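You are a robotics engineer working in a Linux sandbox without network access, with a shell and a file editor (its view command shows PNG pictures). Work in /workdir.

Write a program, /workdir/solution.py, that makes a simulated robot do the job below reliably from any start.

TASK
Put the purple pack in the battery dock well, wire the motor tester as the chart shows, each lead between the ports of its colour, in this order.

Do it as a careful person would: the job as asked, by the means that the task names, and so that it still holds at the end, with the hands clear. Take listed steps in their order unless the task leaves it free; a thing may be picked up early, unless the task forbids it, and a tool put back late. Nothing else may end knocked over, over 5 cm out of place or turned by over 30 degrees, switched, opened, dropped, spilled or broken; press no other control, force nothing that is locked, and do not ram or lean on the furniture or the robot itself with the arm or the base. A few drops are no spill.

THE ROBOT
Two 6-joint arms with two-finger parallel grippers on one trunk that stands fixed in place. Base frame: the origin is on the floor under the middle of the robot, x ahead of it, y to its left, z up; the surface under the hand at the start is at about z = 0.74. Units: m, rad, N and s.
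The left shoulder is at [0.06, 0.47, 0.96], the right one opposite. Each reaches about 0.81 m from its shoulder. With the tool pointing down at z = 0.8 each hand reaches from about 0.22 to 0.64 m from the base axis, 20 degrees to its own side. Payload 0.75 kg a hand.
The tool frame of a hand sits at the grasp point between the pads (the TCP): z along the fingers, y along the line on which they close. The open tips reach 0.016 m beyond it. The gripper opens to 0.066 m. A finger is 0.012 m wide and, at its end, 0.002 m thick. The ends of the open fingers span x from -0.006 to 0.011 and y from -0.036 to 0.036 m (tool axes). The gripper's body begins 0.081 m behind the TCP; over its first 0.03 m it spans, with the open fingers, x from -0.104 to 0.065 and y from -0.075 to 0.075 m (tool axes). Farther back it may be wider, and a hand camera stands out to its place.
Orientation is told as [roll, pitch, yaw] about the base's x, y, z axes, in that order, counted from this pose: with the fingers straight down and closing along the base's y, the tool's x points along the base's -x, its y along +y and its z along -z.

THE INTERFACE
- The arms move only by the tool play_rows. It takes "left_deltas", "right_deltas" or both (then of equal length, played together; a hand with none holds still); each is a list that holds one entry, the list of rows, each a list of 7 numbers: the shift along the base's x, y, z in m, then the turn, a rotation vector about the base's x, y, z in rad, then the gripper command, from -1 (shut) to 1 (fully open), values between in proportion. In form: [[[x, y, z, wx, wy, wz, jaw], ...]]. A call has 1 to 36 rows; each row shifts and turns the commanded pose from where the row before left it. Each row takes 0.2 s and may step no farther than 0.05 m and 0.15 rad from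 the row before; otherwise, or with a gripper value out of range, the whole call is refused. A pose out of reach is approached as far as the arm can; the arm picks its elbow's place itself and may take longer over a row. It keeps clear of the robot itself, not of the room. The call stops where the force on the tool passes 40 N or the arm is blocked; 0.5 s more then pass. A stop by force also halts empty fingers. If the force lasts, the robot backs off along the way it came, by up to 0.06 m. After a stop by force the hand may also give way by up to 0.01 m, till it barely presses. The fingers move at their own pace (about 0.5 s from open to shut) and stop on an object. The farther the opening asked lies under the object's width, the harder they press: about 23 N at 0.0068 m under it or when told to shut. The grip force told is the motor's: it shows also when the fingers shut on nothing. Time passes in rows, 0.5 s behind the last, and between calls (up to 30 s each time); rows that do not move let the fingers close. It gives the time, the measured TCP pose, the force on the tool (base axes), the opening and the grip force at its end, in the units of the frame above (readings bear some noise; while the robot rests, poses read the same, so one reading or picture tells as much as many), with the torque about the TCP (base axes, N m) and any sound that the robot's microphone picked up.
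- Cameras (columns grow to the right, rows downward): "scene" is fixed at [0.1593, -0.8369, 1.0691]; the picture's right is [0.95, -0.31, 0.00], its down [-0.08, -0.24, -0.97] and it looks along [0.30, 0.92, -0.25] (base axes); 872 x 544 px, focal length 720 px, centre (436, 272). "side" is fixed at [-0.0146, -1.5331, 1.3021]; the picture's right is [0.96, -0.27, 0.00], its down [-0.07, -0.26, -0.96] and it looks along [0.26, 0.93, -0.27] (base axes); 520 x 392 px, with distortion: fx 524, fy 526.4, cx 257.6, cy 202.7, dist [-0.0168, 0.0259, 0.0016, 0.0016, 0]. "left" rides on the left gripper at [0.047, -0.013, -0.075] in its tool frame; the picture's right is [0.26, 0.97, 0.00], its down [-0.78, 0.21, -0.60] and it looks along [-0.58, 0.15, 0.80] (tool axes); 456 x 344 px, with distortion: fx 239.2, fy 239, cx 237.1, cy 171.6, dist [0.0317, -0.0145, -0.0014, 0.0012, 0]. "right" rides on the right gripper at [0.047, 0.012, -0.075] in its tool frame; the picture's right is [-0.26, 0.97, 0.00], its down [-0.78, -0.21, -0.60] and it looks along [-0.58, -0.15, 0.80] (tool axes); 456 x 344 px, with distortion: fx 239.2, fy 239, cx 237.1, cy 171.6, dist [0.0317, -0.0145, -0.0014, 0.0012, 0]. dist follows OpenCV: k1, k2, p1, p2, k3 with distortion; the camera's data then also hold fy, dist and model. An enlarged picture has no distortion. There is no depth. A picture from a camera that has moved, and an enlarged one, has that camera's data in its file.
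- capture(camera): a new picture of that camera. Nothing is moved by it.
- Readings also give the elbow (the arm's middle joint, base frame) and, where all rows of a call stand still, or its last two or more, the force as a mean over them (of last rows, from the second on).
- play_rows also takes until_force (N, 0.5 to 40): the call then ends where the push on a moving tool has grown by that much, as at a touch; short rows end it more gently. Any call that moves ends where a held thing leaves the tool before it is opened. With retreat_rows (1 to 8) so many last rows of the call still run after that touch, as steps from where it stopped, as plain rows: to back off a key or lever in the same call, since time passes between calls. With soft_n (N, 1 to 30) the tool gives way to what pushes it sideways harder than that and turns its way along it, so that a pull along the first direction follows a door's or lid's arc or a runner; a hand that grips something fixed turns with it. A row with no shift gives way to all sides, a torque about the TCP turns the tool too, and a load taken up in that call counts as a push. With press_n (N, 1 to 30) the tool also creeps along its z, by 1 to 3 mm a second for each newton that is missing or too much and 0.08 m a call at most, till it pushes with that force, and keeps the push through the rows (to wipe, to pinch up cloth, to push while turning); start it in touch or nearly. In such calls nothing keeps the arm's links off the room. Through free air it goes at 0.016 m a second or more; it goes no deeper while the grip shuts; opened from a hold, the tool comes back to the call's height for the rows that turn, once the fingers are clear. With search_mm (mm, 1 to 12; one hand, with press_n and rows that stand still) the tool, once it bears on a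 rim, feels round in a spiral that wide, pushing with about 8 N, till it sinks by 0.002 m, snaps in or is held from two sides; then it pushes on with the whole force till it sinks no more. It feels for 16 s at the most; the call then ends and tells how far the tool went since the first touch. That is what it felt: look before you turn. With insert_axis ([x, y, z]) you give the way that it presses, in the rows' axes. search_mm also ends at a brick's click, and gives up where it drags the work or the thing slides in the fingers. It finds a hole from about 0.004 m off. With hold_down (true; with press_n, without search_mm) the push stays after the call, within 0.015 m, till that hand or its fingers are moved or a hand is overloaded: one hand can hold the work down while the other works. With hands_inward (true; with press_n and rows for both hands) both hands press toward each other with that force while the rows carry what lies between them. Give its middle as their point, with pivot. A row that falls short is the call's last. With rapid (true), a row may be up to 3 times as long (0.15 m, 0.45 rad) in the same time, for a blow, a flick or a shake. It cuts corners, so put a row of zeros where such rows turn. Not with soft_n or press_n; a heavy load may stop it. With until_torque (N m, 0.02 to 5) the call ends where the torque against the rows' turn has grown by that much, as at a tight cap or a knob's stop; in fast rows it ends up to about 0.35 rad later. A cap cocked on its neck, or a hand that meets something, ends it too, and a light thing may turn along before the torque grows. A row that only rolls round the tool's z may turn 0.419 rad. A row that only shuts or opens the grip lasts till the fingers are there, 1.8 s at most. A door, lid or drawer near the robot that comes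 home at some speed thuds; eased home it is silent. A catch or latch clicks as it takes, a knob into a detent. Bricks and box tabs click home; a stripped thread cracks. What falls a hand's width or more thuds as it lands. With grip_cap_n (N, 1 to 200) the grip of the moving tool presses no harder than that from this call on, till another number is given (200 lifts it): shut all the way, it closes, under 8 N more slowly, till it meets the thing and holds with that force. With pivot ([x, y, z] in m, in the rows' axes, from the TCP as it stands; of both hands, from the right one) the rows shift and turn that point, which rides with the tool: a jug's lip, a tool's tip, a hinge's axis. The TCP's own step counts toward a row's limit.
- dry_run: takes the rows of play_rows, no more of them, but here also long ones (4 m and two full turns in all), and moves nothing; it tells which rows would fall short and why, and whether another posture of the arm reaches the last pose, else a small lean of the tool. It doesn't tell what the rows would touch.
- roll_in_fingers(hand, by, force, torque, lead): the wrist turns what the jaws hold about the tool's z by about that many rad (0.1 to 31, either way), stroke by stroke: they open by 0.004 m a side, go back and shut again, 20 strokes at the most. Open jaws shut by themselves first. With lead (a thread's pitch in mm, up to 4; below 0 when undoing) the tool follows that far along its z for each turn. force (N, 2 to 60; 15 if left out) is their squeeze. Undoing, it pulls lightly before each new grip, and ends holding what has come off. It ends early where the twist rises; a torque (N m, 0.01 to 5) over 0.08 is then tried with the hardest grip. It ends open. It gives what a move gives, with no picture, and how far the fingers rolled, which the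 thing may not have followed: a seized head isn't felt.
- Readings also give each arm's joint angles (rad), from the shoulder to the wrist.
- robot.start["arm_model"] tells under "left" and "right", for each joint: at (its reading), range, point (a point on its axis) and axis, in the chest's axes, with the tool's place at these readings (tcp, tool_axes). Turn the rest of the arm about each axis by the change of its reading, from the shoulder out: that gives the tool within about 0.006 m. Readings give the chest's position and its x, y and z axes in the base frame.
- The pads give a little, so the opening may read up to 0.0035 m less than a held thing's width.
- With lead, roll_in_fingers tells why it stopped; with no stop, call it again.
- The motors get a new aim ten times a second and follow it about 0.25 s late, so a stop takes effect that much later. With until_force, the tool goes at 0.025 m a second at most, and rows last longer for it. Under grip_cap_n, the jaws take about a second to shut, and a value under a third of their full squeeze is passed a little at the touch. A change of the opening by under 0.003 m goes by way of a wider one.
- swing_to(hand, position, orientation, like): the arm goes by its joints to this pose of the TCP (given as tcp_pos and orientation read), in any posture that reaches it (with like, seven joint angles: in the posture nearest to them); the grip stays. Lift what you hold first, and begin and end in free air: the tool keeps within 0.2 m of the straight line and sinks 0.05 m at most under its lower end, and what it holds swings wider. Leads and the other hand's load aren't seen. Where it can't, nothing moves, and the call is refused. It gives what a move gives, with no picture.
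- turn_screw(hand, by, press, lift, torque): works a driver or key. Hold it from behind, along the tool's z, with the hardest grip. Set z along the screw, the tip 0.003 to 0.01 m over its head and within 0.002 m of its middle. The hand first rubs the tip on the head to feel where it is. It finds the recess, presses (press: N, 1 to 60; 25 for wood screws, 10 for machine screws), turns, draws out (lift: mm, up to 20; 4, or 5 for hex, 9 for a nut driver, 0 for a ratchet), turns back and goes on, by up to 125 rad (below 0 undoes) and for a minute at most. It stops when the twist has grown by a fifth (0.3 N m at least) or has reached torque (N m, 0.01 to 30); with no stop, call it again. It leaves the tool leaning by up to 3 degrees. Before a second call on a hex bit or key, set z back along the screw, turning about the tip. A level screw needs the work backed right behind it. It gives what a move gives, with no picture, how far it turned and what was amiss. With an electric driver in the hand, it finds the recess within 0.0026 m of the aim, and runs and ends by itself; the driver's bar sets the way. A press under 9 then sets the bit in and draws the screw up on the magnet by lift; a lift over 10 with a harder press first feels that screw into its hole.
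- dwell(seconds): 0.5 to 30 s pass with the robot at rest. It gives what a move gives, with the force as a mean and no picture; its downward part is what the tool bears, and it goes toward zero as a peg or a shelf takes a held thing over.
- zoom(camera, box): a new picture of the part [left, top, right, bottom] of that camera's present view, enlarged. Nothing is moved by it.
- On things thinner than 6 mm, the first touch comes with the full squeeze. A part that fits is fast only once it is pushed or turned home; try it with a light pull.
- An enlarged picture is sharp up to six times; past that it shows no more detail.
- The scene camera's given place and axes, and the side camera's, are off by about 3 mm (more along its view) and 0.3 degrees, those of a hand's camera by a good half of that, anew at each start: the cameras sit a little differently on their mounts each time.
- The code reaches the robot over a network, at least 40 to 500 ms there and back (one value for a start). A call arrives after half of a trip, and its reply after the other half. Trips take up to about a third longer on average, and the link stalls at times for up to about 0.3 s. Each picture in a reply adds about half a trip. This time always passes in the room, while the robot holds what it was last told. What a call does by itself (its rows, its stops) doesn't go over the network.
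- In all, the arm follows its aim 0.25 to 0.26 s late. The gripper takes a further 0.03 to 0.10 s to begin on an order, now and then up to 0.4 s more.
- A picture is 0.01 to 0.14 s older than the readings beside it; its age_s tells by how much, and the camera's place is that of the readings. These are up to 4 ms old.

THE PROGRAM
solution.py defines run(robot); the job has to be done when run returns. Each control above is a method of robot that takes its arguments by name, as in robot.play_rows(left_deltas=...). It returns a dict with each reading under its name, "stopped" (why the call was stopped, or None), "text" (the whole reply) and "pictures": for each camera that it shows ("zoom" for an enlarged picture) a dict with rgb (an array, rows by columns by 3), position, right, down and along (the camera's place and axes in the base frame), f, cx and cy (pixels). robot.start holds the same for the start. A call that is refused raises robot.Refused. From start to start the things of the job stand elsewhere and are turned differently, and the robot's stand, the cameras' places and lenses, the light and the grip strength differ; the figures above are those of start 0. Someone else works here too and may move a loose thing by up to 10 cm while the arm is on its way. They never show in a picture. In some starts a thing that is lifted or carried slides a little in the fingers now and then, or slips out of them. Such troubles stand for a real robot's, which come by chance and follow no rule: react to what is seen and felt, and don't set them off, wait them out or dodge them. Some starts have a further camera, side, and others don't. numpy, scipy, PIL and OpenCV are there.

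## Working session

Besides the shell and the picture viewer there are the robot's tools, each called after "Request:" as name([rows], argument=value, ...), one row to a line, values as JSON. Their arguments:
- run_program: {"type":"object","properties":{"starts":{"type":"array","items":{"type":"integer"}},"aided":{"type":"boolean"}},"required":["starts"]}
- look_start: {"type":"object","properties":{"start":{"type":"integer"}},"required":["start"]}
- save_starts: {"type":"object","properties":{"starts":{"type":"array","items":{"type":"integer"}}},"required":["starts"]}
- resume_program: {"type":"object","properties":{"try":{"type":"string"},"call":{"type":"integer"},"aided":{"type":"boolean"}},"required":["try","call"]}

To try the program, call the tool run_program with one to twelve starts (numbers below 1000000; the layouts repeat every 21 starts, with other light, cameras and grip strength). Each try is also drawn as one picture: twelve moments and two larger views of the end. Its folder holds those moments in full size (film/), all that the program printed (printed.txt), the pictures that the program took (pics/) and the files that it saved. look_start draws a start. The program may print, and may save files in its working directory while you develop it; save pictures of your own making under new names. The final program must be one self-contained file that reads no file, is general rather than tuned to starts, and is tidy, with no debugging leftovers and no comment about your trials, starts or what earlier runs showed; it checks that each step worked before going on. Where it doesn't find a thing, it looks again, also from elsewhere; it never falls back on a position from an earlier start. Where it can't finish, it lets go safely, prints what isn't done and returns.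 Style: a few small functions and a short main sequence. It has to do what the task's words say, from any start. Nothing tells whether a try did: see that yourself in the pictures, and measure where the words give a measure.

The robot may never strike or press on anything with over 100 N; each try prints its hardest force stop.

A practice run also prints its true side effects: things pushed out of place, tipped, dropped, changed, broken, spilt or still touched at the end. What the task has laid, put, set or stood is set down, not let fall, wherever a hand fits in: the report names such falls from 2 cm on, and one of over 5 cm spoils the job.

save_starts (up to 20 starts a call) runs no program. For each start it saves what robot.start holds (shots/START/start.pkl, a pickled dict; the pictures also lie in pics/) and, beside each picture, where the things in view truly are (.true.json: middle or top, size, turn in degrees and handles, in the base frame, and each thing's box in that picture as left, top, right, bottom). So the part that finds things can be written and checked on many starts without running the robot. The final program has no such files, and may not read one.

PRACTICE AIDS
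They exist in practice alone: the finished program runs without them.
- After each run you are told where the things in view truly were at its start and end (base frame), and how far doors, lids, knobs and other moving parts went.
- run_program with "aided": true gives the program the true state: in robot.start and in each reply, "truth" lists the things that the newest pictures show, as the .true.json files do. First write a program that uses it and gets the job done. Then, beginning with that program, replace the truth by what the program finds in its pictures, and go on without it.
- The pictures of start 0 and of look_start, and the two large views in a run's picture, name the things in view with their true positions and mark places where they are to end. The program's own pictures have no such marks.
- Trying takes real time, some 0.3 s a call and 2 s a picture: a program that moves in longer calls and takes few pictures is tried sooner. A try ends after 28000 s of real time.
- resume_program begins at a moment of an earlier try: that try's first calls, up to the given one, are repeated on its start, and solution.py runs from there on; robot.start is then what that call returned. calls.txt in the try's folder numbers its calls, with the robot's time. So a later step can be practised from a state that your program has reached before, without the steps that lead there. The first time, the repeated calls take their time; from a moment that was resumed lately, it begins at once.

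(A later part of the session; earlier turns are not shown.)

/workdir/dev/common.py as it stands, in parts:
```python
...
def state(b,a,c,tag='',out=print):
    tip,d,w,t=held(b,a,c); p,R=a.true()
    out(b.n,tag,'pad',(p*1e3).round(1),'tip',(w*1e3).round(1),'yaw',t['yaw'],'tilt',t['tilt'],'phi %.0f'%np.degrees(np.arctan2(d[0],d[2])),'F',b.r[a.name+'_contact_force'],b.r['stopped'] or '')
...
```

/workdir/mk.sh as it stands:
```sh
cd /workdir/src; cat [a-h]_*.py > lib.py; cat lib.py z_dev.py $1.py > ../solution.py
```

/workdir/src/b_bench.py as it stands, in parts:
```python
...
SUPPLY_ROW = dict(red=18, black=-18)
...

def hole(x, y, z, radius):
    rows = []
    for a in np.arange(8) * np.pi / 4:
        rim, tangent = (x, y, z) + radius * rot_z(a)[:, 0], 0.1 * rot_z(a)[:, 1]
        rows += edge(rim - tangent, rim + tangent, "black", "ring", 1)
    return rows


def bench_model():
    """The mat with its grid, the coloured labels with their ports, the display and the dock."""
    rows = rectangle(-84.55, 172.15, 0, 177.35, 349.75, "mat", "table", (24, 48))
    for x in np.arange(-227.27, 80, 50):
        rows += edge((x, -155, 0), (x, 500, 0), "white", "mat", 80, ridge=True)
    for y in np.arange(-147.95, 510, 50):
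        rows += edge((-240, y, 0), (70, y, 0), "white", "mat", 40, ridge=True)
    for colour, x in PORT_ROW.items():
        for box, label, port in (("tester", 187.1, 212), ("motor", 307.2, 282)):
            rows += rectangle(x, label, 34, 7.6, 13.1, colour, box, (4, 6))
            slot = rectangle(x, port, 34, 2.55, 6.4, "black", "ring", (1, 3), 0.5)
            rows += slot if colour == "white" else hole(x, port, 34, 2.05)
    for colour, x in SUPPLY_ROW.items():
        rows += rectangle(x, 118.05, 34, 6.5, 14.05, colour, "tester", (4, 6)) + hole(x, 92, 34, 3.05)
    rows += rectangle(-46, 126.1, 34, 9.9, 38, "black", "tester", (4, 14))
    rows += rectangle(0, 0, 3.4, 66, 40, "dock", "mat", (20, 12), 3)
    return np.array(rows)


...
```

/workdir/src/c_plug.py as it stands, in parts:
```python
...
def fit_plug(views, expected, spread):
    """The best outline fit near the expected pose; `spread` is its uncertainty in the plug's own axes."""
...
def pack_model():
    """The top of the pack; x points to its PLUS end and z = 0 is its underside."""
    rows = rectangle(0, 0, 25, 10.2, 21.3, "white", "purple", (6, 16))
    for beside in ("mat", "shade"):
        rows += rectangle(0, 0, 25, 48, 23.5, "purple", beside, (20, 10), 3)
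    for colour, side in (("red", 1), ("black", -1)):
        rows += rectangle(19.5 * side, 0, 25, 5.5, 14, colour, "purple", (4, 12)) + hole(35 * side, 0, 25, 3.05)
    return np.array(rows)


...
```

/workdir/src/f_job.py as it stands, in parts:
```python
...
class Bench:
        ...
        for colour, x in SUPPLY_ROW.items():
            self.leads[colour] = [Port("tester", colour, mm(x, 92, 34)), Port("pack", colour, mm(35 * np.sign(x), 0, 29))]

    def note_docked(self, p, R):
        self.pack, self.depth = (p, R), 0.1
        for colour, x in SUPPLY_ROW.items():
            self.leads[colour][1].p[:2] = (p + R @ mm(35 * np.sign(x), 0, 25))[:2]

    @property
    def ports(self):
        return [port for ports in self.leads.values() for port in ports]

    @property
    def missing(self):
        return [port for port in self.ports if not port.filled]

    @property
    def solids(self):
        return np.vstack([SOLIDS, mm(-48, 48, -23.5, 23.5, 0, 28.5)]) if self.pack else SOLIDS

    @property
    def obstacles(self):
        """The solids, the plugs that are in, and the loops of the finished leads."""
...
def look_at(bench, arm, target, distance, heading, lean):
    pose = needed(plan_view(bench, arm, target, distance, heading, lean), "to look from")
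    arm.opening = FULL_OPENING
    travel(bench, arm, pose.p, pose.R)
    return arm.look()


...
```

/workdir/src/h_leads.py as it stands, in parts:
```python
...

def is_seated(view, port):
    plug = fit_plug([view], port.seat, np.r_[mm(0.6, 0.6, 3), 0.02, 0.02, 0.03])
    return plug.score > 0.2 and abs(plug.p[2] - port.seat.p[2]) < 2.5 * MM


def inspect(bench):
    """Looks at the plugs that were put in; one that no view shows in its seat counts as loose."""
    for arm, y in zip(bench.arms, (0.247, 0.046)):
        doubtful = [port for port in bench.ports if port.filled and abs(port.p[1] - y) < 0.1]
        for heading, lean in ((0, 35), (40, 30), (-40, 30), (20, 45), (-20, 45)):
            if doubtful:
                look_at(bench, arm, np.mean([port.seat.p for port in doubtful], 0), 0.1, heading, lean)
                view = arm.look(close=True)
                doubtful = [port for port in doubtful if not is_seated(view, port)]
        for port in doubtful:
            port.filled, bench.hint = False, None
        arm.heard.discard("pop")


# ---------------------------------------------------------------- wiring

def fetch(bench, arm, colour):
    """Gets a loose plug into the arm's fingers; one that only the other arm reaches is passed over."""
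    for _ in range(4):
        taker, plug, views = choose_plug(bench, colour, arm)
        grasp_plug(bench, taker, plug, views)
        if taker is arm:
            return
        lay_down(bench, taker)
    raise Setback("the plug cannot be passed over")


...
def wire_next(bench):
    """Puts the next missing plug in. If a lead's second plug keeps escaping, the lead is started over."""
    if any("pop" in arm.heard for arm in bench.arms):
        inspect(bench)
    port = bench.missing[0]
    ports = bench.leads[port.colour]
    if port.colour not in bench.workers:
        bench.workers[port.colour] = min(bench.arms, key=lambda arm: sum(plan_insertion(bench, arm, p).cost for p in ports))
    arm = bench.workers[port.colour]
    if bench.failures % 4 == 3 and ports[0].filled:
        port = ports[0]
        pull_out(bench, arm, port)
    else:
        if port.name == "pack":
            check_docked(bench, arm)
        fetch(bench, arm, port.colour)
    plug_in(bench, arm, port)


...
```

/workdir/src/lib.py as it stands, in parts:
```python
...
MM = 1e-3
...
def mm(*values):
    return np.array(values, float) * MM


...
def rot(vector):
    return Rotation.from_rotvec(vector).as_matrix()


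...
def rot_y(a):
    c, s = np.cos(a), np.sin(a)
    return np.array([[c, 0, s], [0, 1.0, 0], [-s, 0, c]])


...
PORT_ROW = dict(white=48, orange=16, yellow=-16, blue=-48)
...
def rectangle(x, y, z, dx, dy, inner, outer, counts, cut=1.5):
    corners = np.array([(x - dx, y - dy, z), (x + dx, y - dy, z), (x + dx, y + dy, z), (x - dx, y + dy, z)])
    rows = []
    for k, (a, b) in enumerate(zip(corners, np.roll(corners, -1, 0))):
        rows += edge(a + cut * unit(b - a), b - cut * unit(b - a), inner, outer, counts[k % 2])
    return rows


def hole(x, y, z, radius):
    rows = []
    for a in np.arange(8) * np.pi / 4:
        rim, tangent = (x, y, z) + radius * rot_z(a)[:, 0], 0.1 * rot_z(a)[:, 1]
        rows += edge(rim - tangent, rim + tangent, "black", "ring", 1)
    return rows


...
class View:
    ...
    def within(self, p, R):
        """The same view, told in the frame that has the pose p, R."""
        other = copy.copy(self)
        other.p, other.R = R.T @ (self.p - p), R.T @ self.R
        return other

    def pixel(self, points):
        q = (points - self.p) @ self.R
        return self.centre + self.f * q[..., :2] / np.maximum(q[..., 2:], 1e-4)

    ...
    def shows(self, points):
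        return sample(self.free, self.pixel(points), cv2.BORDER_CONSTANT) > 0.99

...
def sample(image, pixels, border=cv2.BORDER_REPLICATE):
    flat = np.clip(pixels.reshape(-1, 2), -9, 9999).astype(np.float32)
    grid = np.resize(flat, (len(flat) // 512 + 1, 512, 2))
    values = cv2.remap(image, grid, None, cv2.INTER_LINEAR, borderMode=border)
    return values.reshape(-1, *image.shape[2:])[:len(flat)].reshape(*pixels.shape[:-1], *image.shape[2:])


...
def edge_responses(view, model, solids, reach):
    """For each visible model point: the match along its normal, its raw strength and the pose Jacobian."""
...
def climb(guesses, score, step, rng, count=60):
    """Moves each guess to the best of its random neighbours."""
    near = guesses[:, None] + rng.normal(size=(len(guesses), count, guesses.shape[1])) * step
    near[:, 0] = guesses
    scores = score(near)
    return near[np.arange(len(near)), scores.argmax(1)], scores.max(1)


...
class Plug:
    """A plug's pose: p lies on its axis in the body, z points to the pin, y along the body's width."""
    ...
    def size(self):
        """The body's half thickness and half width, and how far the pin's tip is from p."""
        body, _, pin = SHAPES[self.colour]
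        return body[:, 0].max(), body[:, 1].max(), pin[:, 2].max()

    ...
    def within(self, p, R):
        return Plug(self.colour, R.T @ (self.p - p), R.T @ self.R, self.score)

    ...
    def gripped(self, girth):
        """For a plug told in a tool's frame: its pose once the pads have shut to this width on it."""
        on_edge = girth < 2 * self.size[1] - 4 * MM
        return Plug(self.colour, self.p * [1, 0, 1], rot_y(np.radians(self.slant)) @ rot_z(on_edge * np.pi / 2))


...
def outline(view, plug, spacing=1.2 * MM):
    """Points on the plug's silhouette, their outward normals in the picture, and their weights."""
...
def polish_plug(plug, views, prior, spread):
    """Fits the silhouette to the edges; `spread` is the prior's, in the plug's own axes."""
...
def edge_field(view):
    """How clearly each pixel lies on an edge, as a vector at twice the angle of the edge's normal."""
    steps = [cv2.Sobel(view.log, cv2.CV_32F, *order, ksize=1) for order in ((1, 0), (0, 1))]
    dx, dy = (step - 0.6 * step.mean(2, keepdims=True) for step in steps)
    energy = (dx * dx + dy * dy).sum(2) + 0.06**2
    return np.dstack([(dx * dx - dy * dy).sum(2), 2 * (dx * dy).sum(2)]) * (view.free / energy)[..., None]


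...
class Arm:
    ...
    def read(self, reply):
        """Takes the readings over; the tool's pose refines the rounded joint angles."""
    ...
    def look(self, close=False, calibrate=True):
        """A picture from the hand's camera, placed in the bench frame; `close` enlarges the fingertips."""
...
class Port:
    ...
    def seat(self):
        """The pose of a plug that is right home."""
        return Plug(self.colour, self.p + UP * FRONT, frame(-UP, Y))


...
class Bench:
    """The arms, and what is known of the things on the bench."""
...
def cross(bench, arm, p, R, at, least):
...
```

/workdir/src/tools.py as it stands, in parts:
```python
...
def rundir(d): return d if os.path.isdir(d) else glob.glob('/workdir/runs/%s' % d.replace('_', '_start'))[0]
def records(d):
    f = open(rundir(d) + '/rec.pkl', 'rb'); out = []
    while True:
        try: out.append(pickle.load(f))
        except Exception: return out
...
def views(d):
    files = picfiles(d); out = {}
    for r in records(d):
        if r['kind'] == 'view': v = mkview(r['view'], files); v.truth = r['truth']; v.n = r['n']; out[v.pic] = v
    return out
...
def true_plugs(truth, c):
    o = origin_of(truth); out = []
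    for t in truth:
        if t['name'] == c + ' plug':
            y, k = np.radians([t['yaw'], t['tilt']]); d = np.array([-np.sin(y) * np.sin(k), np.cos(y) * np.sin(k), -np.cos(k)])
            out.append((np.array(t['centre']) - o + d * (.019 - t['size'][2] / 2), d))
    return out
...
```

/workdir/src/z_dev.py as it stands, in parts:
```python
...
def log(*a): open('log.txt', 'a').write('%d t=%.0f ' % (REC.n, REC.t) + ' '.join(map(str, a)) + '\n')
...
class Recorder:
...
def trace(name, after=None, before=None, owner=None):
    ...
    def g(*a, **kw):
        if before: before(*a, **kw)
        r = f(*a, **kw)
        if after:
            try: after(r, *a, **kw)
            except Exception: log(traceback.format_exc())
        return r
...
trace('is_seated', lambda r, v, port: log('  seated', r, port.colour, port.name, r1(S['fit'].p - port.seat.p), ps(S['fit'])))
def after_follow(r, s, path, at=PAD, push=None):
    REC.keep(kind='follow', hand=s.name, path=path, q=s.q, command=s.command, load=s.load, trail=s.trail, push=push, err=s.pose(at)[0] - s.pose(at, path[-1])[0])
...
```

```bash
cd /workdir/src; sed -n '/INSPECT/,$p' ../runs/024_start2/log.txt | grep -v shift | cut -c1-150 | head -40; P=$(sed -n '/INSPECT/,$p' ../runs/024_start2/log.txt | grep -o "pic [0-9]*" | cut -d' ' -f2 | tr '\n' ',' | sed 's/,$//'); echo $P; python3 see.py 024_2 $P 3 1
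```

```text
675 t=977 == INSPECT
678 t=985     look left pic 142 56 corr [0.4 -0.4 0.5] at [-64.9 248.0 123.1] 1/35/0 gap 66.0
679 t=985     look left pic 143 46 corr [0.1 -0.2 -0.2] at [-64.8 247.9 122.9] 1/35/0 gap 66.0
679 t=985   seated False white tester [-0.0 1.0 -5.1] [48.0 213.0 42.9] az-93 dip89 s0.14 roll-1 err [-0.1 1.0 -5.1] 2d
679 t=985   seated False white motor [-0.4 1.3 -1.7] [47.6 283.3 46.3] az-68 dip89 s0.13 roll-1 err [0.5 0.3 -2.7] 3d
679 t=985   seated True orange motor [0.0 0.3 0.1] [16.0 282.3 48.1] az31 dip89 s0.51 err [0.0 0.3 -0.4] 1d
679 t=985   seated True orange tester [0.1 0.4 1.0] [16.1 212.4 49.0] az-88 dip89 s0.29 err [0.1 0.5 -0.5] 2d
679 t=985   seated True yellow motor [-0.2 0.4 0.1] [-16.2 282.4 48.1] az-62 dip90 s0.49 err [-0.2 0.4 -0.4] 0d
679 t=985   seated True yellow tester [0.1 0.5 -0.2] [-15.9 212.5 47.8] az-101 dip89 s0.38 err [0.1 0.5 -0.7] 2d
679 t=985   seated True blue motor [-0.0 0.1 0.2] [-48.0 282.1 48.2] az82 dip90 s0.53 err [-0.1 0.1 -0.3] 1d
679 t=985   seated True blue tester [0.1 0.4 -0.4] [-47.9 212.4 47.6] az-93 dip89 s0.34 err [0.2 0.4 -0.9] 1d
681 t=990     look left pic 144 55 corr [0.1 0.3 -0.2] at [-9.3 233.2 129.1] 15/30/0 gap 66.0
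682 t=990     look left pic 145 27 corr [-0.1 -0.0 0.0] at [-9.3 233.1 129.1] 15/30/0 gap 66.0
682 t=990   seated True white tester [-0.0 0.5 -1.4] [48.0 212.5 46.6] az-63 dip89 s0.24 roll-1 err [-0.1 0.5 -1.4] 3d
682 t=990   seated False white motor [-0.6 0.8 0.9] [47.4 282.8 48.9] az-73 dip89 s0.20 roll-1 err [0.3 -0.2 -0.1] 3d
684 t=995     look left pic 146 58 corr [-0.1 0.2 -0.2] at [3.4 320.5 128.6] -40/30/0 gap 66.0
685 t=995     look left pic 147 27 corr [0.0 -0.1 -0.1] at [3.4 320.4 128.5] -40/30/0 gap 66.0
685 t=995   seated True white motor [-0.0 0.0 -0.4] [48.0 282.0 47.6] az-16 dip90 s0.27 roll-0 err [0.9 -1.0 -1.4] 3d
688 t=1003     look right pic 148 109 corr [0.6 -0.6 -0.1] at [-68.2 44.3 116.9] 0/34/0 gap 66.0
689 t=1003     look right pic 149 56 corr [0.2 -0.1 -0.1] at [-68.1 44.2 116.8] 0/34/0 gap 66.0
689 t=1003   seated True red tester [0.2 -0.4 -0.0] [18.2 91.6 48.0] az80 dip89 s0.40 err [0.1 -0.4 -0.0] 2d
689 t=1003   seated True red pack [-0.2 -1.2 -0.5] [33.8 -1.6 42.5] az62 dip89 s0.45
689 t=1003   seated True black tester [0.2 -0.3 -0.8] [-17.8 91.7 47.2] az60 dip89 s0.55
689 t=1003   seated True black pack [-0.3 -0.9 -0.9] [-36.4 -1.5 42.1] az44 dip88 s0.48
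690 t=1003     scene pic 150
142,143,144,145,146,147,148,149,150
```

View /workdir/v/a.png

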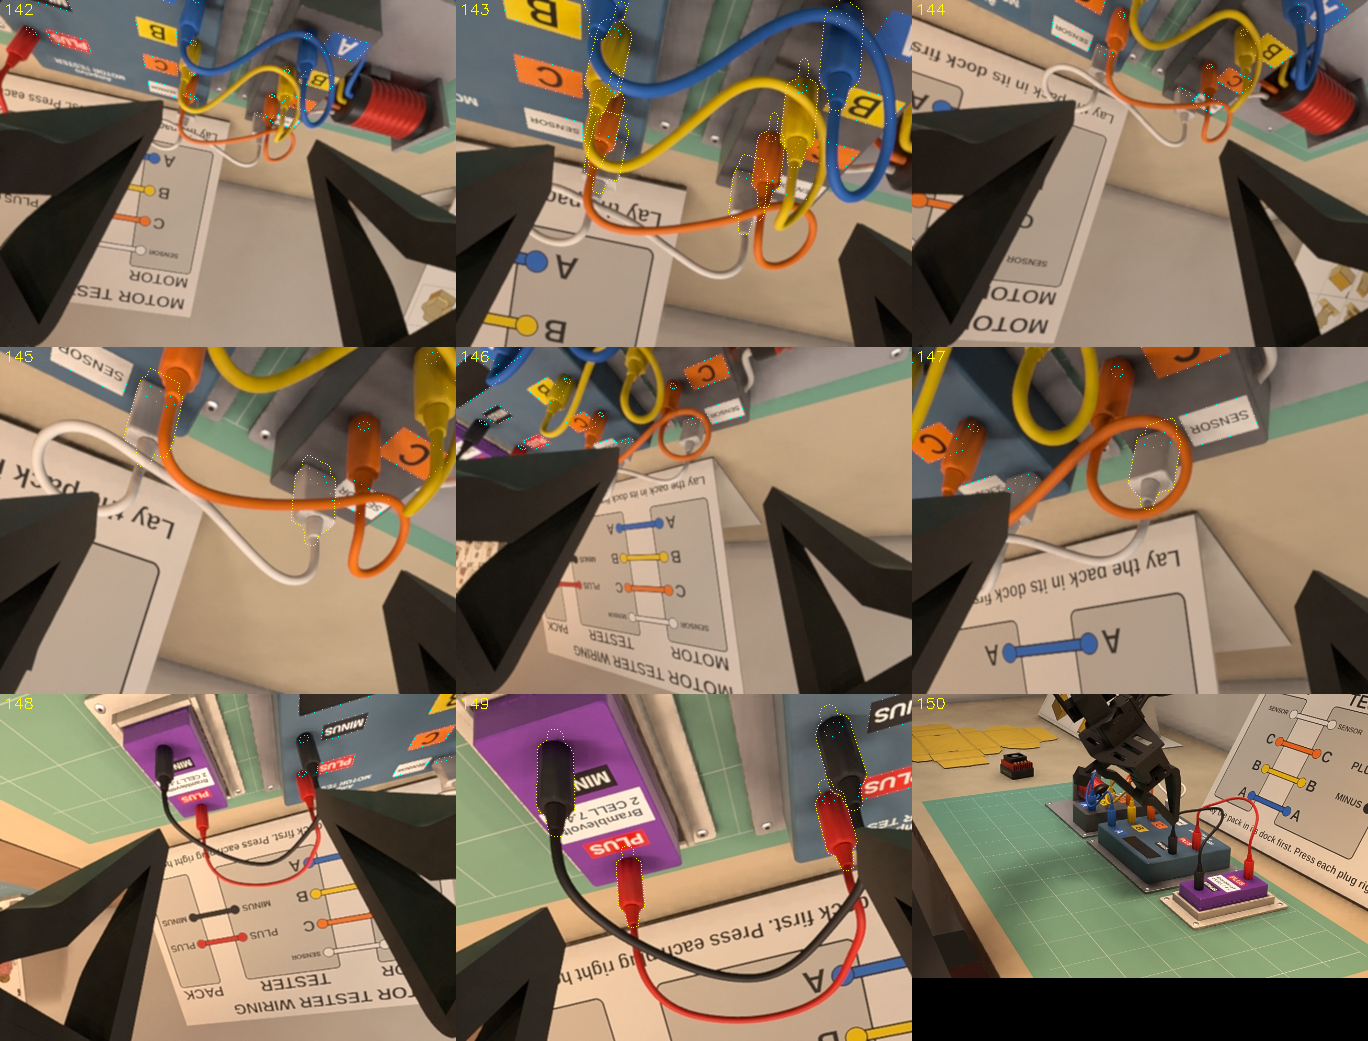

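```bash
cd /workdir/src; cat > t_tmp.py <<'E'
from tools import *
def socket(colour, p):
    x, y, z = p / MM
    return np.array(rectangle(x, y, z, 2.55, 6.4, "black", "ring", (1, 3), 0.5) if colour == "white" else hole(x, y, z, 2.05 if colour in PORT_ROW else 3.05))
b = Bench([])
for run in ('024_0', '024_2'):
    L = open(rundir(run) + '/log.txt').read().split('\n'); V = views(run); filled = set(); state = {}
    for l in L:
        if '== PLUG' in l: cur = tuple(l.split()[4:6])
        if ' HOME' in l: filled = filled | {cur}
        if ' look ' in l: state[int(l.split('pic ')[1].split()[0])] = filled
    res = {}
    for k, v in V.items():
        for port in b.ports:
            d = np.linalg.norm(v.p - port.p)
            if port.name == 'pack' or d > .24 or not v.shows(port.p[None])[0] or v.f < 300 or v.gap < .015: continue
            m = edge_responses(v, socket(port.colour, port.p), [], 3)[0]
            if len(m) == 8: res.setdefault((port.colour, (port.colour, port.name) in state[k]), []).append('%d:%.2f' % (k, m.max(1).mean()))
    for key in sorted(res): print(run, key, ' '.join(res[key]))
E
python3 t_tmp.py
```

```text
024_0 ('black', True) 154:0.13
024_0 ('blue', False) 23:0.79 42:0.91
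024_0 ('blue', True) 152:0.02
024_0 ('orange', True) 152:0.17 152:0.01
024_0 ('red', True) 154:0.05
024_0 ('white', False) 26:0.77
024_0 ('yellow', True) 152:0.05 152:0.06
024_2 ('black', False) 39:0.87 40:0.88
024_2 ('black', True) 149:0.07
024_2 ('blue', True) 143:0.01
024_2 ('orange', True) 143:0.05 143:0.03 145:0.01 147:0.03 147:0.04
024_2 ('red', True) 149:0.12
024_2 ('white', False) 44:0.75 45:0.66
024_2 ('white', True) 145:0.08 145:0.03 147:0.03
024_2 ('yellow', True) 143:0.14 143:0.02 145:0.10
```

```bash
cd /workdir/src; python3 - <<'E'
def sub(f, a, b, n=1):
    s = open(f).read(); assert s.count(a) >= 1, (f, a); open(f, 'w').write(s.replace(a, b) if n == 0 else s.replace(a, b, n))
sub('b_bench.py', '''def hole(x, y, z, radius):
    rows = []
    for a in np.arange(8) * np.pi / 4:
''', '''def hole(colour, x, y, z):
    """The rim of a port's hole."""
    if colour == "white":
        return rectangle(x, y, z, 2.55, 6.4, "black", "ring", (1, 3), 0.5)
    rows, radius = [], 3.05 if colour in SUPPLY_ROW else 2.05
    for a in np.arange(8) * np.pi / 4:
''')
sub('b_bench.py', '''            rows += rectangle(x, label, 34, 7.6, 13.1, colour, box, (4, 6))
            slot = rectangle(x, port, 34, 2.55, 6.4, "black", "ring", (1, 3), 0.5)
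            rows += slot if colour == "white" else hole(x, port, 34, 2.05)
''', '''            rows += rectangle(x, label, 34, 7.6, 13.1, colour, box, (4, 6)) + hole(colour, x, port, 34)
''')
sub('b_bench.py', "hole(x, 92, 34, 3.05)", "hole(colour, x, 92, 34)")
sub('c_plug.py', "hole(35 * side, 0, 25, 3.05)", "hole(colour, 35 * side, 0, 25)")
s = open('h_leads.py').read()
a, b = s.index('def is_seated'), s.index('# ---------------------------------------------------------------- wiring')
s = s[:a] + '''def is_seated(view, port):
    plug = fit_plug([view], port.seat, np.r_[mm(0.6, 0.6, 3), 0.02, 0.02, 0.03])
    return plug.score > 0.26 and abs(plug.p[2] - port.seat.p[2]) < 2.5 * MM


def is_bare(view, port):
    match = edge_responses(view, np.array(hole(port.colour, *port.p / MM)), [], 3)[0]
    return match.max(1).sum() > 3.5


def inspect(bench):
    """Looks at the plugs that were put in. A pop that no bare hole explains is blamed on those that stay unseen."""
    unseen, missing = [], len(bench.missing)
    for arm, y in zip(bench.arms, (0.247, 0.046)):
        ports = [port for port in bench.ports if port.filled and abs(port.p[1] - y) < 0.1]
        for heading, lean in ((25, 30), (-40, 25), (0, 35), (50, 15), (-20, 10)):
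            if ports:
                look_at(bench, arm, np.mean([port.seat.p for port in ports], 0), 0.1, heading, lean)
                view = arm.look(close=True)
                for port in ports:
                    port.filled = not is_bare(view, port)
                ports = [port for port in ports if port.filled and not is_seated(view, port)]
        unseen += ports
    for port in unseen if bench.popped and len(bench.missing) == missing else []:
        port.filled = False
    for arm in bench.arms:
        arm.heard.clear()
    bench.hint = None


''' + s[b:]
s = s.replace('''    if any("pop" in arm.heard for arm in bench.arms):''', '''    if bench.popped:''')
open('h_leads.py', 'w').write(s)
sub('f_job.py', '''    @property
    def solids(self):''', '''    @property
    def popped(self):
        """Whether a plug has been heard to come out."""
        return any("pop" in arm.heard for arm in self.arms)

    @property
    def solids(self):''')
sub('z_dev.py', "def after_follow", "trace('is_bare', lambda r, v, port: r and log('== BARE', port.colour, port.name))\ndef after_follow")
E
awk '$1>=106 && $1<=220' ../runs/024_start0/log.txt | grep -v "shift\|nudge\|push" | cut -c1-190
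```

```text
106 t=164 == PLUG white motor cpu 23
108 t=168     look left pic 27 230 corr [0.3 -0.1 0.3] at [-92.2 162.1 168.5] -75/14/15 gap 65.3
110 t=172     look left pic 28 214 corr [-0.2 -0.1 -0.2] at [-61.9 184.5 146.5] 10/0/-30 gap 65.3
110 t=172   found [-26.9 127.6 38.6] az-176 dip-3 s0.59 roll0 err [1.1 -0.5 0.6] 3d | [-65.5 78.4 22.0] az-48 dip52 s0.22 roll0 | [53.9 237.3 11.6] az6 dip10 s0.18 roll0
110 t=172   grasp plan left inf False
110 t=172   grasp plan right 2.0 [-28.1 127.5 41.6] 4/27/0 slant 120
110 t=172  chosen right [-26.9 127.6 38.6]
110 t=172   grasp plan right 2.0 [-28.1 127.5 41.6] 4/27/0 slant 120
113 t=180     look right pic 29 73 corr [-0.1 -0.7 -1.0] at [-55.0 125.5 90.1] 4/27/0 gap 25.6
113 t=180   found [-28.0 128.8 40.6] az-176 dip-1 s0.58 roll0 err [-0.0 0.8 2.6] 2d
113 t=180   fit [-28.3 128.0 39.5] az-179 dip-4 s0.51 roll0 err [-0.3 -0.0 1.5] 4d
113 t=180   grasp plan right 2.0 [-29.4 128.0 41.7] 1/26/0 slant 120
115 t=186     look right pic 30 40 corr [0.0 -0.1 0.2] at [-40.3 127.0 59.4] 1/25/0 gap 25.6
115 t=186   found [-30.3 129.2 45.2] az-172 dip5 s0.32 roll-0 err [-2.3 1.1 7.2] 7d
115 t=186   fit [-29.6 128.1 40.1] az-178 dip-1 s0.42 roll2 err [-1.6 0.0 2.1] 1d
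115 t=186   grasp plan right 2.3 [-30.9 128.2 42.3] 3/29/-2 slant 120
119 t=195    grip 0 gap 14.9 [-30.6 127.6 43.5]
121 t=196     look right pic 31 44 corr [-0.1 -0.0 0.1] at [-32.1 126.0 74.3] 3/29/-3 gap 14.9
121 t=196   held [3.1 0.1 15.7] slant 120 yaw 0.6 s0.41 tip err [-0.3 0.1 0.2] true slant 119
121 t=196   plan_release 1.7 [-99.0 211.9 15.5] 0/45/0
124 t=203    grip 26 gap 26.2 [-100.8 213.7 16.4]
128 t=214     look left pic 32 371 corr [0.2 0.4 0.1] at [-98.4 228.7 149.4] -93/0/0 gap 65.3
130 t=218     look left pic 33 224 corr [0.0 -0.1 0.0] at [-111.6 213.9 128.5] -9/0/0 gap 65.3
130 t=218   found [-98.7 211.5 8.5] az175 dip17 s0.59 roll0 err [-1.4 -1.3 -4.5] 13d | [-56.8 238.1 7.7] az-176 dip0 s0.23 roll-0 | [-40.8 195.9 46.2] az169 dip14 s0.18 roll0
130 t=218   grasp plan left 1.2 [-98.6 211.5 11.0] -5/-3/0 slant 70
130 t=218   grasp plan right 2.3 [-99.9 211.3 10.7] -7/27/9 slant 100
130 t=218   grasp plan left inf False
130 t=218   grasp plan right inf False
130 t=218  chosen left [-98.7 211.5 8.5]
130 t=218   grasp plan left 1.2 [-98.6 211.5 11.0] -5/-3/0 slant 70
132 t=220     look left pic 34 115 corr [-0.2 -0.1 -0.0] at [-96.6 210.5 67.0] -5/-3/0 gap 25.6
132 t=220   found [-99.3 212.8 12.1] az173 dip21 s0.58 roll0 err [-2.1 -0.1 -0.9] 9d | [-74.8 232.1 40.6] az-6 dip45 s0.17 roll-0
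132 t=220   fit [-97.5 212.6 12.5] az174 dip28 s0.60 roll-2 err [-0.3 -0.2 -0.5] 2d
132 t=220   grasp plan left 1.3 [-97.9 212.5 15.0] -5/8/2 slant 70
134 t=227     look left pic 35 21 corr [-0.1 -0.1 0.0] at [-100.3 212.6 34.3] -5/8/2 gap 25.6
134 t=227   found [-104.9 213.0 31.7] az164 dip50 s0.48 roll0 err [-7.6 0.2 18.7] 21d | [-69.3 232.1 40.1] az-176 dip-20 s0.18 roll0
134 t=227   fit [-105.0 211.8 30.0] az171 dip50 s0.23 roll6 err [-7.7 -1.0 17.0] 20d
134 t=227 ** SETBACK the plug's outline is unclear
134 t=227 == PLUG white motor cpu 47
136 t=236     look left pic 36 357 corr [0.3 0.3 -0.0] at [-111.7 228.2 181.7] -66/0/0 gap 65.6
138 t=240     look left pic 37 312 corr [0.0 -0.0 0.2] at [-115.2 206.4 163.6] 19/0/-1 gap 65.6
138 t=240   found [-99.7 212.3 12.6] az177 dip29 s0.58 roll-0 err [-2.4 -0.6 -0.4] 3d | [-57.8 237.1 8.6] az-175 dip-6 s0.25 roll-0 | [-33.0 194.4 41.1] az-24 dip12 s0.17 roll0
138 t=240   grasp plan left 0.4 [-99.7 212.3 12.6] -3/-9/0 slant 52
138 t=240   grasp plan right 1.9 [-100.9 212.0 14.8] -3/29/8 slant 90
138 t=240   grasp plan left inf False
138 t=240   grasp plan right inf False
138 t=240  chosen left [-99.7 212.3 12.6]
138 t=240   grasp plan left 0.4 [-99.7 212.3 12.6] -3/-9/0 slant 52
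140 t=242     look left pic 38 115 corr [-0.3 -0.2 -0.4] at [-92.4 212.1 68.8] -3/-9/0 gap 25.7
140 t=242   found [-100.5 213.1 16.2] az175 dip33 s0.56 roll0 err [-3.2 0.2 3.2] 3d
140 t=242   fit [-98.4 212.6 14.4] az174 dip34 s0.51 roll-3 err [-1.1 -0.2 1.4] 4d
140 t=242   grasp plan left 0.3 [-98.4 212.6 14.4] -4/-4/3 slant 52
142 t=249     look left pic 39 22 corr [-0.1 0.0 0.1] at [-97.4 212.9 27.4] -4/-4/4 gap 25.7
142 t=249   found [-98.4 214.1 10.1] az175 dip7 s0.40 roll-0 err [-1.1 1.3 -2.9] 23d | [-71.7 229.1 43.6] az37 dip38 s0.15 roll0
142 t=249   fit [-96.5 212.7 10.8] az176 dip12 s0.42 roll47 err [0.7 -0.1 -2.2] 18d
142 t=249   grasp plan left 3.9 [-96.6 212.9 13.3] -4/2/-5 slant 80
147 t=260    grip 0 gap 14.8 [-96.9 212.5 11.6]
149 t=262     look left pic 40 25 corr [-0.0 -0.2 0.1] at [-97.2 212.7 44.7] -4/2/-5 gap 14.8
149 t=262   held [4.9 -0.1 9.4] slant 63 yaw 0.6 s0.48 tip err [-0.6 -0.7 0.1] true slant 62
149 t=262   plan_pivot 0.0 [-75.4 200.0 29.0] 0/5/0
151 t=265     look left pic 41 56 corr [0.0 0.1 0.0] at [-79.0 200.6 51.6] 0/5/0 gap 14.8
156 t=270    grip 0 gap 15.5 [-79.9 200.7 48.5]
164 t=277    grip 0 gap 15.0 [-76.9 196.4 28.2]
166 t=280     look left pic 42 29 corr [0.1 -0.0 0.0] at [-97.7 198.3 63.8] 0/5/0 gap 15.0
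166 t=280   held [4.3 0.2 10.2] slant 58 yaw 0.9 s0.44 tip err [2.2 1.1 -2.3] true slant 65
166 t=280   plan_pivot 0.0 [-75.4 200.0 29.0] 0/5/0
168 t=282     look left pic 43 58 corr [-0.2 -0.1 -0.1] at [-80.5 203.3 49.4] 0/5/0 gap 15.0
170 t=284    grip 0 gap 15.6 [-79.6 199.9 48.8]
178 t=291    grip 0 gap 14.7 [-76.2 198.5 25.9]
180 t=293     look left pic 44 29 corr [0.1 0.1 0.0] at [-96.9 200.5 61.4] 0/5/0 gap 14.7
180 t=293   held [5.4 -0.2 9.4] slant 63 yaw -0.3 s0.67 tip err [0.4 0.2 0.1] true slant 63
180 t=293 ** SETBACK no pose to plug in from
181 t=295   plan_release 2.1 [-93.1 212.2 15.6] 0/3/0
184 t=299    grip 26 gap 26.0 [-95.8 213.2 12.4]
185 t=301 == PLUG white motor cpu 61
187 t=305     look left pic 45 373 corr [0.2 0.1 0.0] at [-93.8 227.8 150.0] -88/0/0 gap 66.1
189 t=309     look left pic 46 234 corr [0.0 -0.0 0.0] at [-106.5 213.9 128.3] -3/0/0 gap 66.1
189 t=309   found [-96.6 211.5 14.9] az178 dip31 s0.58 roll0 err [-2.3 -0.3 1.8] 4d | [-58.2 237.5 9.1] az-175 dip-6 s0.23 roll0 | [-8.3 186.0 39.8] az175 dip3 s0.17 roll0
189 t=309   grasp plan left 0.3 [-96.6 211.5 14.9] -2/-7/0 slant 52
189 t=309   grasp plan right 1.8 [-98.6 211.5 16.5] -2/51/0 slant 110
189 t=309   grasp plan left inf False
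189 t=309   grasp plan right inf False
189 t=309  chosen left [-96.6 211.5 14.9]
189 t=309   grasp plan left 0.3 [-96.6 211.5 14.9] -2/-7/0 slant 52
191 t=312     look left pic 47 113 corr [-0.1 -0.2 -0.1] at [-89.4 210.7 72.3] -2/-7/0 gap 25.9
191 t=312   found [-96.9 211.9 15.0] az180 dip31 s0.55 roll0 err [-2.5 0.0 1.9] 5d | [-72.7 232.5 37.9] az151 dip73 s0.15 roll-0 err [21.7 20.6 24.8] 42d
191 t=312   fit [-94.9 212.3 14.3] az173 dip35 s0.60 roll-4 err [-0.6 0.5 1.2] 2d
191 t=312   grasp plan left 0.3 [-94.9 212.3 14.3] -4/-3/4 slant 52
193 t=317     look left pic 48 22 corr [-0.1 -0.0 0.2] at [-95.5 209.1 33.9] -4/-3/4 gap 25.9
193 t=317   found [-98.8 213.1 21.6] az170 dip39 s0.42 roll-0 err [-4.4 1.2 8.5] 7d | [-72.3 231.6 38.0] az-4 dip49 s0.18 roll0 err [22.0 19.7 24.9] 97d
193 t=317   fit [-97.1 211.4 21.6] az172 dip41 s0.33 roll12 err [-2.7 -0.5 8.5] 8d
193 t=317   grasp plan left 1.2 [-97.1 211.4 21.6] -2/-3/6 slant 46
199 t=328    grip 0 gap 14.9 [-95.7 211.3 23.3]
201 t=329     look left pic 49 33 corr [0.1 0.0 -0.1] at [-94.2 209.3 60.0] -3/-2/5 gap 14.9
201 t=329   held [3.8 -0.3 17.7] slant 48 yaw -0.5 s0.41 tip err [0.2 1.5 -0.3] true slant 54
203 t=333     look left pic 50 37 corr [-0.4 -0.4 -0.5] at [41.2 280.5 80.0] -3/47/1 gap 14.9
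204 t=333     look left pic 51 21 corr [-0.1 -0.2 0.1] at [41.1 280.4 80.1] -3/47/1 gap 14.9
204 t=333   held [2.3 -0.5 18.9] slant 55 yaw -0.8 s0.56 tip err [-0.3 -0.5 0.3] true slant 54
206 t=337     look left pic 52 22 corr [-0.0 -0.0 0.3] at [40.7 284.6 71.5] -2/55/1 gap 14.9
206 t=337   held [2.2 -0.2 19.2] slant 56 yaw -0.9 s0.51 tip err [0.4 0.2 -0.5] true slant 55
213 t=343   IN HOLE [-0.4 -0.1 -3.6]
217 t=346    ! {'heard': 'snap'}
219 t=348   HOME [-2.0 0.2 0.0]
220 t=350    grip 23 gap 22.8 [38.2 283.6 51.6]
```

```bash
cd /workdir/src; python3 see.py 024_0 35,39,48,42,44,49 3 1
```

```text
(no output)
```

View /workdir/v/a.png

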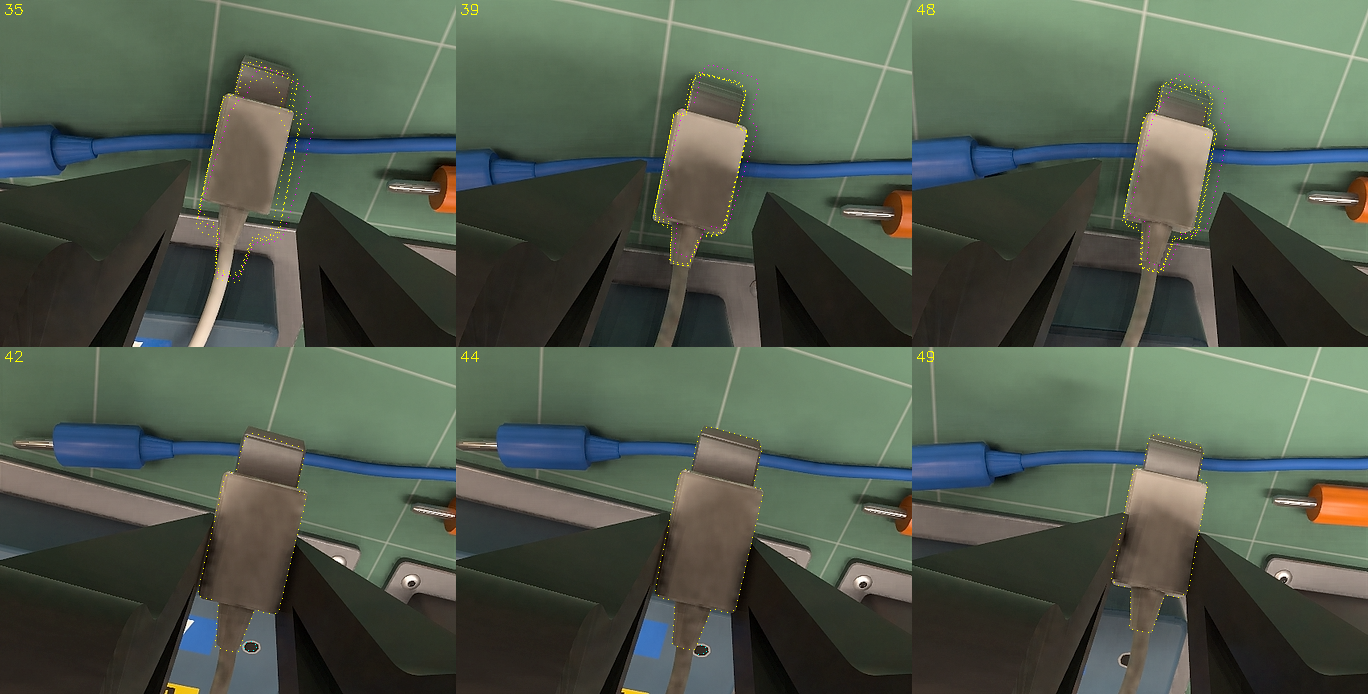

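```bash
cd /workdir/src; cat > t_tmp.py <<'E'
from tools import *
import time
def fit2(views, expected, spread, sep=0.3, n=6, again=0):
    rng, fields = np.random.default_rng(0), [edge_field(view) for view in views]
    outlines = [outline(view, expected) for view in views]
    def poses(guesses):
        steps = guesses.reshape(-1, 6) * spread
        return expected.p + steps[:, :3] @ expected.R.T, expected.R @ rot(steps[:, 3:])
    def score(guesses, blur):
        (p, R), total = poses(guesses), 0
        for view, edges, (points, normals, weights) in zip(views, fields, outlines):
            places = p[:, None] + (points - expected.p) @ expected.R @ R.transpose(0, 2, 1)
            soft = cv2.GaussianBlur(edges, (0, 0), max(blur * view.f / np.linalg.norm(expected.p - view.p), 0.5))
            wanted = np.c_[normals[:, 0]**2 - normals[:, 1]**2, 2 * normals[:, 0] * normals[:, 1]]
            total += np.maximum((sample(soft, view.pixel(places)) * wanted).sum(2), 0) @ weights
        return total.reshape(guesses.shape[:-1]) - (guesses**2).sum(-1) / 4
    guesses = rng.normal(size=(4000, 6))
    guesses = guesses[np.argsort(-score(guesses, 0.4 * MM))[:30]]
    for k in range(7):
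        guesses, scores = climb(guesses, lambda g: score(g, 0.35 * MM * 0.8**k), 0.3 * 0.72**k, rng)
    starts = [Plug(expected.colour, p, R) for p, R in zip(*poses(guesses[np.argsort(-scores)[:n]]))]
    best = max((polish_plug(start, views, expected, spread) for start in starts), key=lambda fit: fit.score)
    for r in range(again):
        steps = rng.normal(size=(8, 6)) * spread * sep
        starts = [Plug(best.colour, best.p + best.R @ s[:3], best.R @ rot(s[3:])) for s in steps]
        best = max([best] + [polish_plug(start, views, expected, spread) for start in starts], key=lambda fit: fit.score)
    return best
for run in ('024_0', '024_2'):
    V = views(run); R = records(run); prev = None
    for r in R:
        if r['kind'] == 'fit' and r['local']:
            v = V[r['pics'][-1]]; h = Plug(*r['plug']); tp = true_plugs(v.truth, h.colour); p, Rt = v.tool
            if not tp: continue
            t = min(tp, key=lambda t: np.linalg.norm(t[0] - p)); 
            if np.linalg.norm(t[0] - p) > .03: continue
            tip = Rt.T @ (t[0] + t[1] * h.size[2] - p); sl = np.degrees(np.arctan2(t[1] @ Rt[:, 0], t[1] @ Rt[:, 2]))
            w = v.within(*v.tool); w.free = np.ones_like(w.free)
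            e = Plug(h.colour, h.p + mm(.8, 0, -.8), rot_y(-.1) @ h.R).gripped(v.gap); sideways = np.abs(e.R[1]) > 0.7
            spread = np.r_[np.where(sideways, 1, [2, 2, 3]) * MM, np.where(sideways, .2, [0.02, 0.02, 0.04])]
            out = []
            for kw in (dict(), dict(n=30), dict(sep=.2, again=2)):
                t0 = time.time(); g = fit2([w], e, spread, **kw); out.append('%.2f %3.0f %4.1f %4.1f (%.1fs)' % (g.score, g.slant - sl, ((g.tip - tip) @ np.cross(Y, g.axis)) * 1e3, ((g.tip - tip) @ g.axis) * 1e3, time.time() - t0))
            if h.colour == 'white' or abs(h.slant - sl) > 2.5: print(run, v.pic, h.colour[:3], '%.2f %3.0f |' % (h.score, h.slant - sl), ' | '.join(out))
E
python3 t_tmp.py
```

```text
024_0 21 whi 0.52   0 | 0.51   1 -1.1 -0.8 (0.3s) | 0.53  -0 -0.9 -0.2 (0.6s) | 0.54  -0 -0.8 -0.2 (0.5s)
024_0 23 whi 0.55   0 | 0.52  -3 -0.2 -0.1 (0.3s) | 0.58  -0  0.8 -0.2 (0.6s) | 0.59  -0  0.8 -0.2 (0.5s)
024_0 25 whi 0.61  -1 | 0.62  -1 -0.1  0.0 (0.3s) | 0.62  -1 -0.1  0.0 (0.6s) | 0.62  -1 -0.1  0.0 (0.5s)
024_0 26 whi 0.64   0 | 0.64  -0  0.5 -0.4 (0.3s) | 0.64  -0  0.5 -0.4 (0.6s) | 0.64  -0  0.5 -0.4 (0.6s)
024_0 31 whi 0.41   1 | 0.40   1  0.2  0.3 (0.2s) | 0.40   1  0.2  0.3 (0.5s) | 0.41   1  0.2  0.2 (0.5s)
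024_0 40 whi 0.48   1 | 0.55  -0 -0.0  0.4 (0.3s) | 0.55  -0 -0.0  0.4 (0.6s) | 0.55  -0 -0.0  0.4 (0.5s)
024_0 42 whi 0.44  -7 | 0.42  -7 -3.1 -0.4 (0.3s) | 0.64  -1  0.3 -0.2 (0.6s) | 0.64  -1  0.3 -0.2 (0.5s)
024_0 44 whi 0.67  -0 | 0.67  -0 -0.1 -0.4 (0.3s) | 0.67  -0 -0.1 -0.4 (0.6s) | 0.67  -0 -0.1 -0.4 (0.5s)
024_0 49 whi 0.41  -6 | 0.44  -1 -0.3  0.2 (0.3s) | 0.44  -1 -0.2  0.2 (0.6s) | 0.45  -5 -0.4  0.3 (0.4s)
024_0 51 whi 0.56   0 | 0.56   1  0.3 -0.3 (0.3s) | 0.56   1  0.3 -0.3 (0.6s) | 0.57   1  0.3 -0.3 (0.5s)
024_0 52 whi 0.51   1 | 0.51   1 -0.4  0.5 (0.3s) | 0.51   1 -0.4  0.5 (0.6s) | 0.52   1 -0.4  0.5 (0.5s)
024_0 64 ora 0.47   3 | 0.48   3  0.6  1.5 (0.3s) | 0.48   2  0.5  1.5 (0.5s) | 0.48   3  0.6  1.5 (0.5s)
024_0 66 ora 0.48   5 | 0.48   4  1.3  2.8 (0.3s) | 0.48   4  1.3  2.8 (0.5s) | 0.48   4  1.3  2.8 (0.4s)
024_0 88 yel 0.52 122 | 0.51 122 17.8 34.8 (0.3s) | 0.51 122 17.8 34.8 (0.6s) | 0.51 122 17.8 34.8 (0.5s)
024_0 90 yel 0.55 104 | 0.56 104 20.7 28.7 (0.3s) | 0.56 104 20.7 28.7 (0.5s) | 0.56 104 20.7 28.7 (0.5s)
024_0 107 blu 0.42 181 | 0.42 181 -0.7 47.0 (0.3s) | 0.42 181 -0.7 47.0 (0.6s) | 0.42 181 -0.7 47.0 (0.5s)
024_0 109 blu 0.53  99 | 0.55  99 21.6 26.9 (0.3s) | 0.55  99 21.6 26.9 (0.5s) | 0.55  98 21.6 26.9 (0.4s)
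024_0 127 red 0.33 179 | 0.32 179 -1.5 40.5 (0.2s) | 0.32 179 -1.5 40.5 (0.5s) | 0.32 179 -1.5 40.5 (0.4s)
024_0 129 red 0.38  85 | 0.40  83 17.5 18.9 (0.3s) | 0.41  84 18.0 18.9 (0.5s) | 0.41  81 16.8 17.8 (0.4s)
024_2 21 whi 0.40   3 | 0.40   2 -2.6 -1.1 (0.3s) | 0.40   2 -2.6 -1.1 (0.6s) | 0.42   3 -2.5 -1.1 (0.5s)
024_2 30 whi 0.30   4 | 0.29  -0 -3.8 -2.0 (0.3s) | 0.34   3  2.1  0.0 (0.6s) | 0.30  -0 -3.7 -2.0 (0.5s)
024_2 32 whi 0.45  -1 | 0.48  -2 -0.1  0.0 (0.3s) | 0.48  -2 -0.1  0.0 (0.5s) | 0.48  -2 -0.1  0.0 (0.5s)
024_2 34 whi 0.37  -1 | 0.39  -1  0.2 -0.3 (0.3s) | 0.39  -1  0.2 -0.3 (0.6s) | 0.39  -1  0.2 -0.3 (0.5s)
024_2 35 whi 0.36  -1 | 0.36  -1 -0.2  0.6 (0.3s) | 0.36  -1  0.1  0.4 (0.6s) | 0.37  -1  0.3  0.3 (0.5s)
024_2 40 whi 0.47   0 | 0.46   0  0.9  0.6 (0.3s) | 0.46   0  0.9  0.7 (0.5s) | 0.47   0  0.9  0.7 (0.4s)
024_2 42 whi 0.53  -0 | 0.56  -0 -0.2  0.0 (0.3s) | 0.56  -0 -0.2  0.0 (0.6s) | 0.56  -0 -0.2  0.0 (0.5s)
024_2 44 whi 0.43  -1 | 0.43  -1  0.0  0.5 (0.3s) | 0.43  -1 -0.0  0.5 (0.6s) | 0.43  -1  0.0  0.5 (0.5s)
024_2 45 whi 0.45  -1 | 0.45  -1 -0.5  0.4 (0.3s) | 0.45  -1 -0.5  0.4 (0.5s) | 0.45  -1 -0.5  0.4 (0.5s)
024_2 57 ora 0.50  18 | 0.50  17  1.9 10.4 (0.3s) | 0.50  17  1.8 10.4 (0.6s) | 0.51  16  1.2 10.3 (0.5s)
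024_2 59 ora 0.45  48 | 0.45  47 10.8 13.2 (0.3s) | 0.45  47 10.8 13.2 (0.5s) | 0.46  48 10.8 13.3 (0.4s)
024_2 76 yel 0.48 176 | 0.49 176  0.7 46.4 (0.3s) | 0.49 176  0.7 46.4 (0.5s) | 0.49 176  0.7 46.4 (0.4s)
024_2 78 yel 0.45 102 | 0.45 101 23.3 28.1 (0.3s) | 0.46 102 23.3 28.3 (0.5s) | 0.46 102 23.4 28.2 (0.5s)
024_2 95 blu 0.42 156 | 0.41 154  9.3 44.1 (0.3s) | 0.42 155  9.1 44.2 (0.5s) | 0.42 154  9.3 44.1 (0.4s)
024_2 97 blu 0.51  98 | 0.51  98 22.7 27.4 (0.3s) | 0.51  98 22.7 27.4 (0.5s) | 0.51  98 22.7 27.4 (0.4s)
024_2 111 red 0.43  -4 | 0.43  -4 -2.2 -0.1 (0.3s) | 0.43  -4 -2.2 -0.1 (0.6s) | 0.44  -4 -2.2 -0.1 (0.5s)
024_2 112 red 0.44  -4 | 0.43  -1 -1.3  0.0 (0.3s) | 0.44  -4 -2.8  0.3 (0.5s) | 0.45  -6 -3.6  0.4 (0.4s)
```

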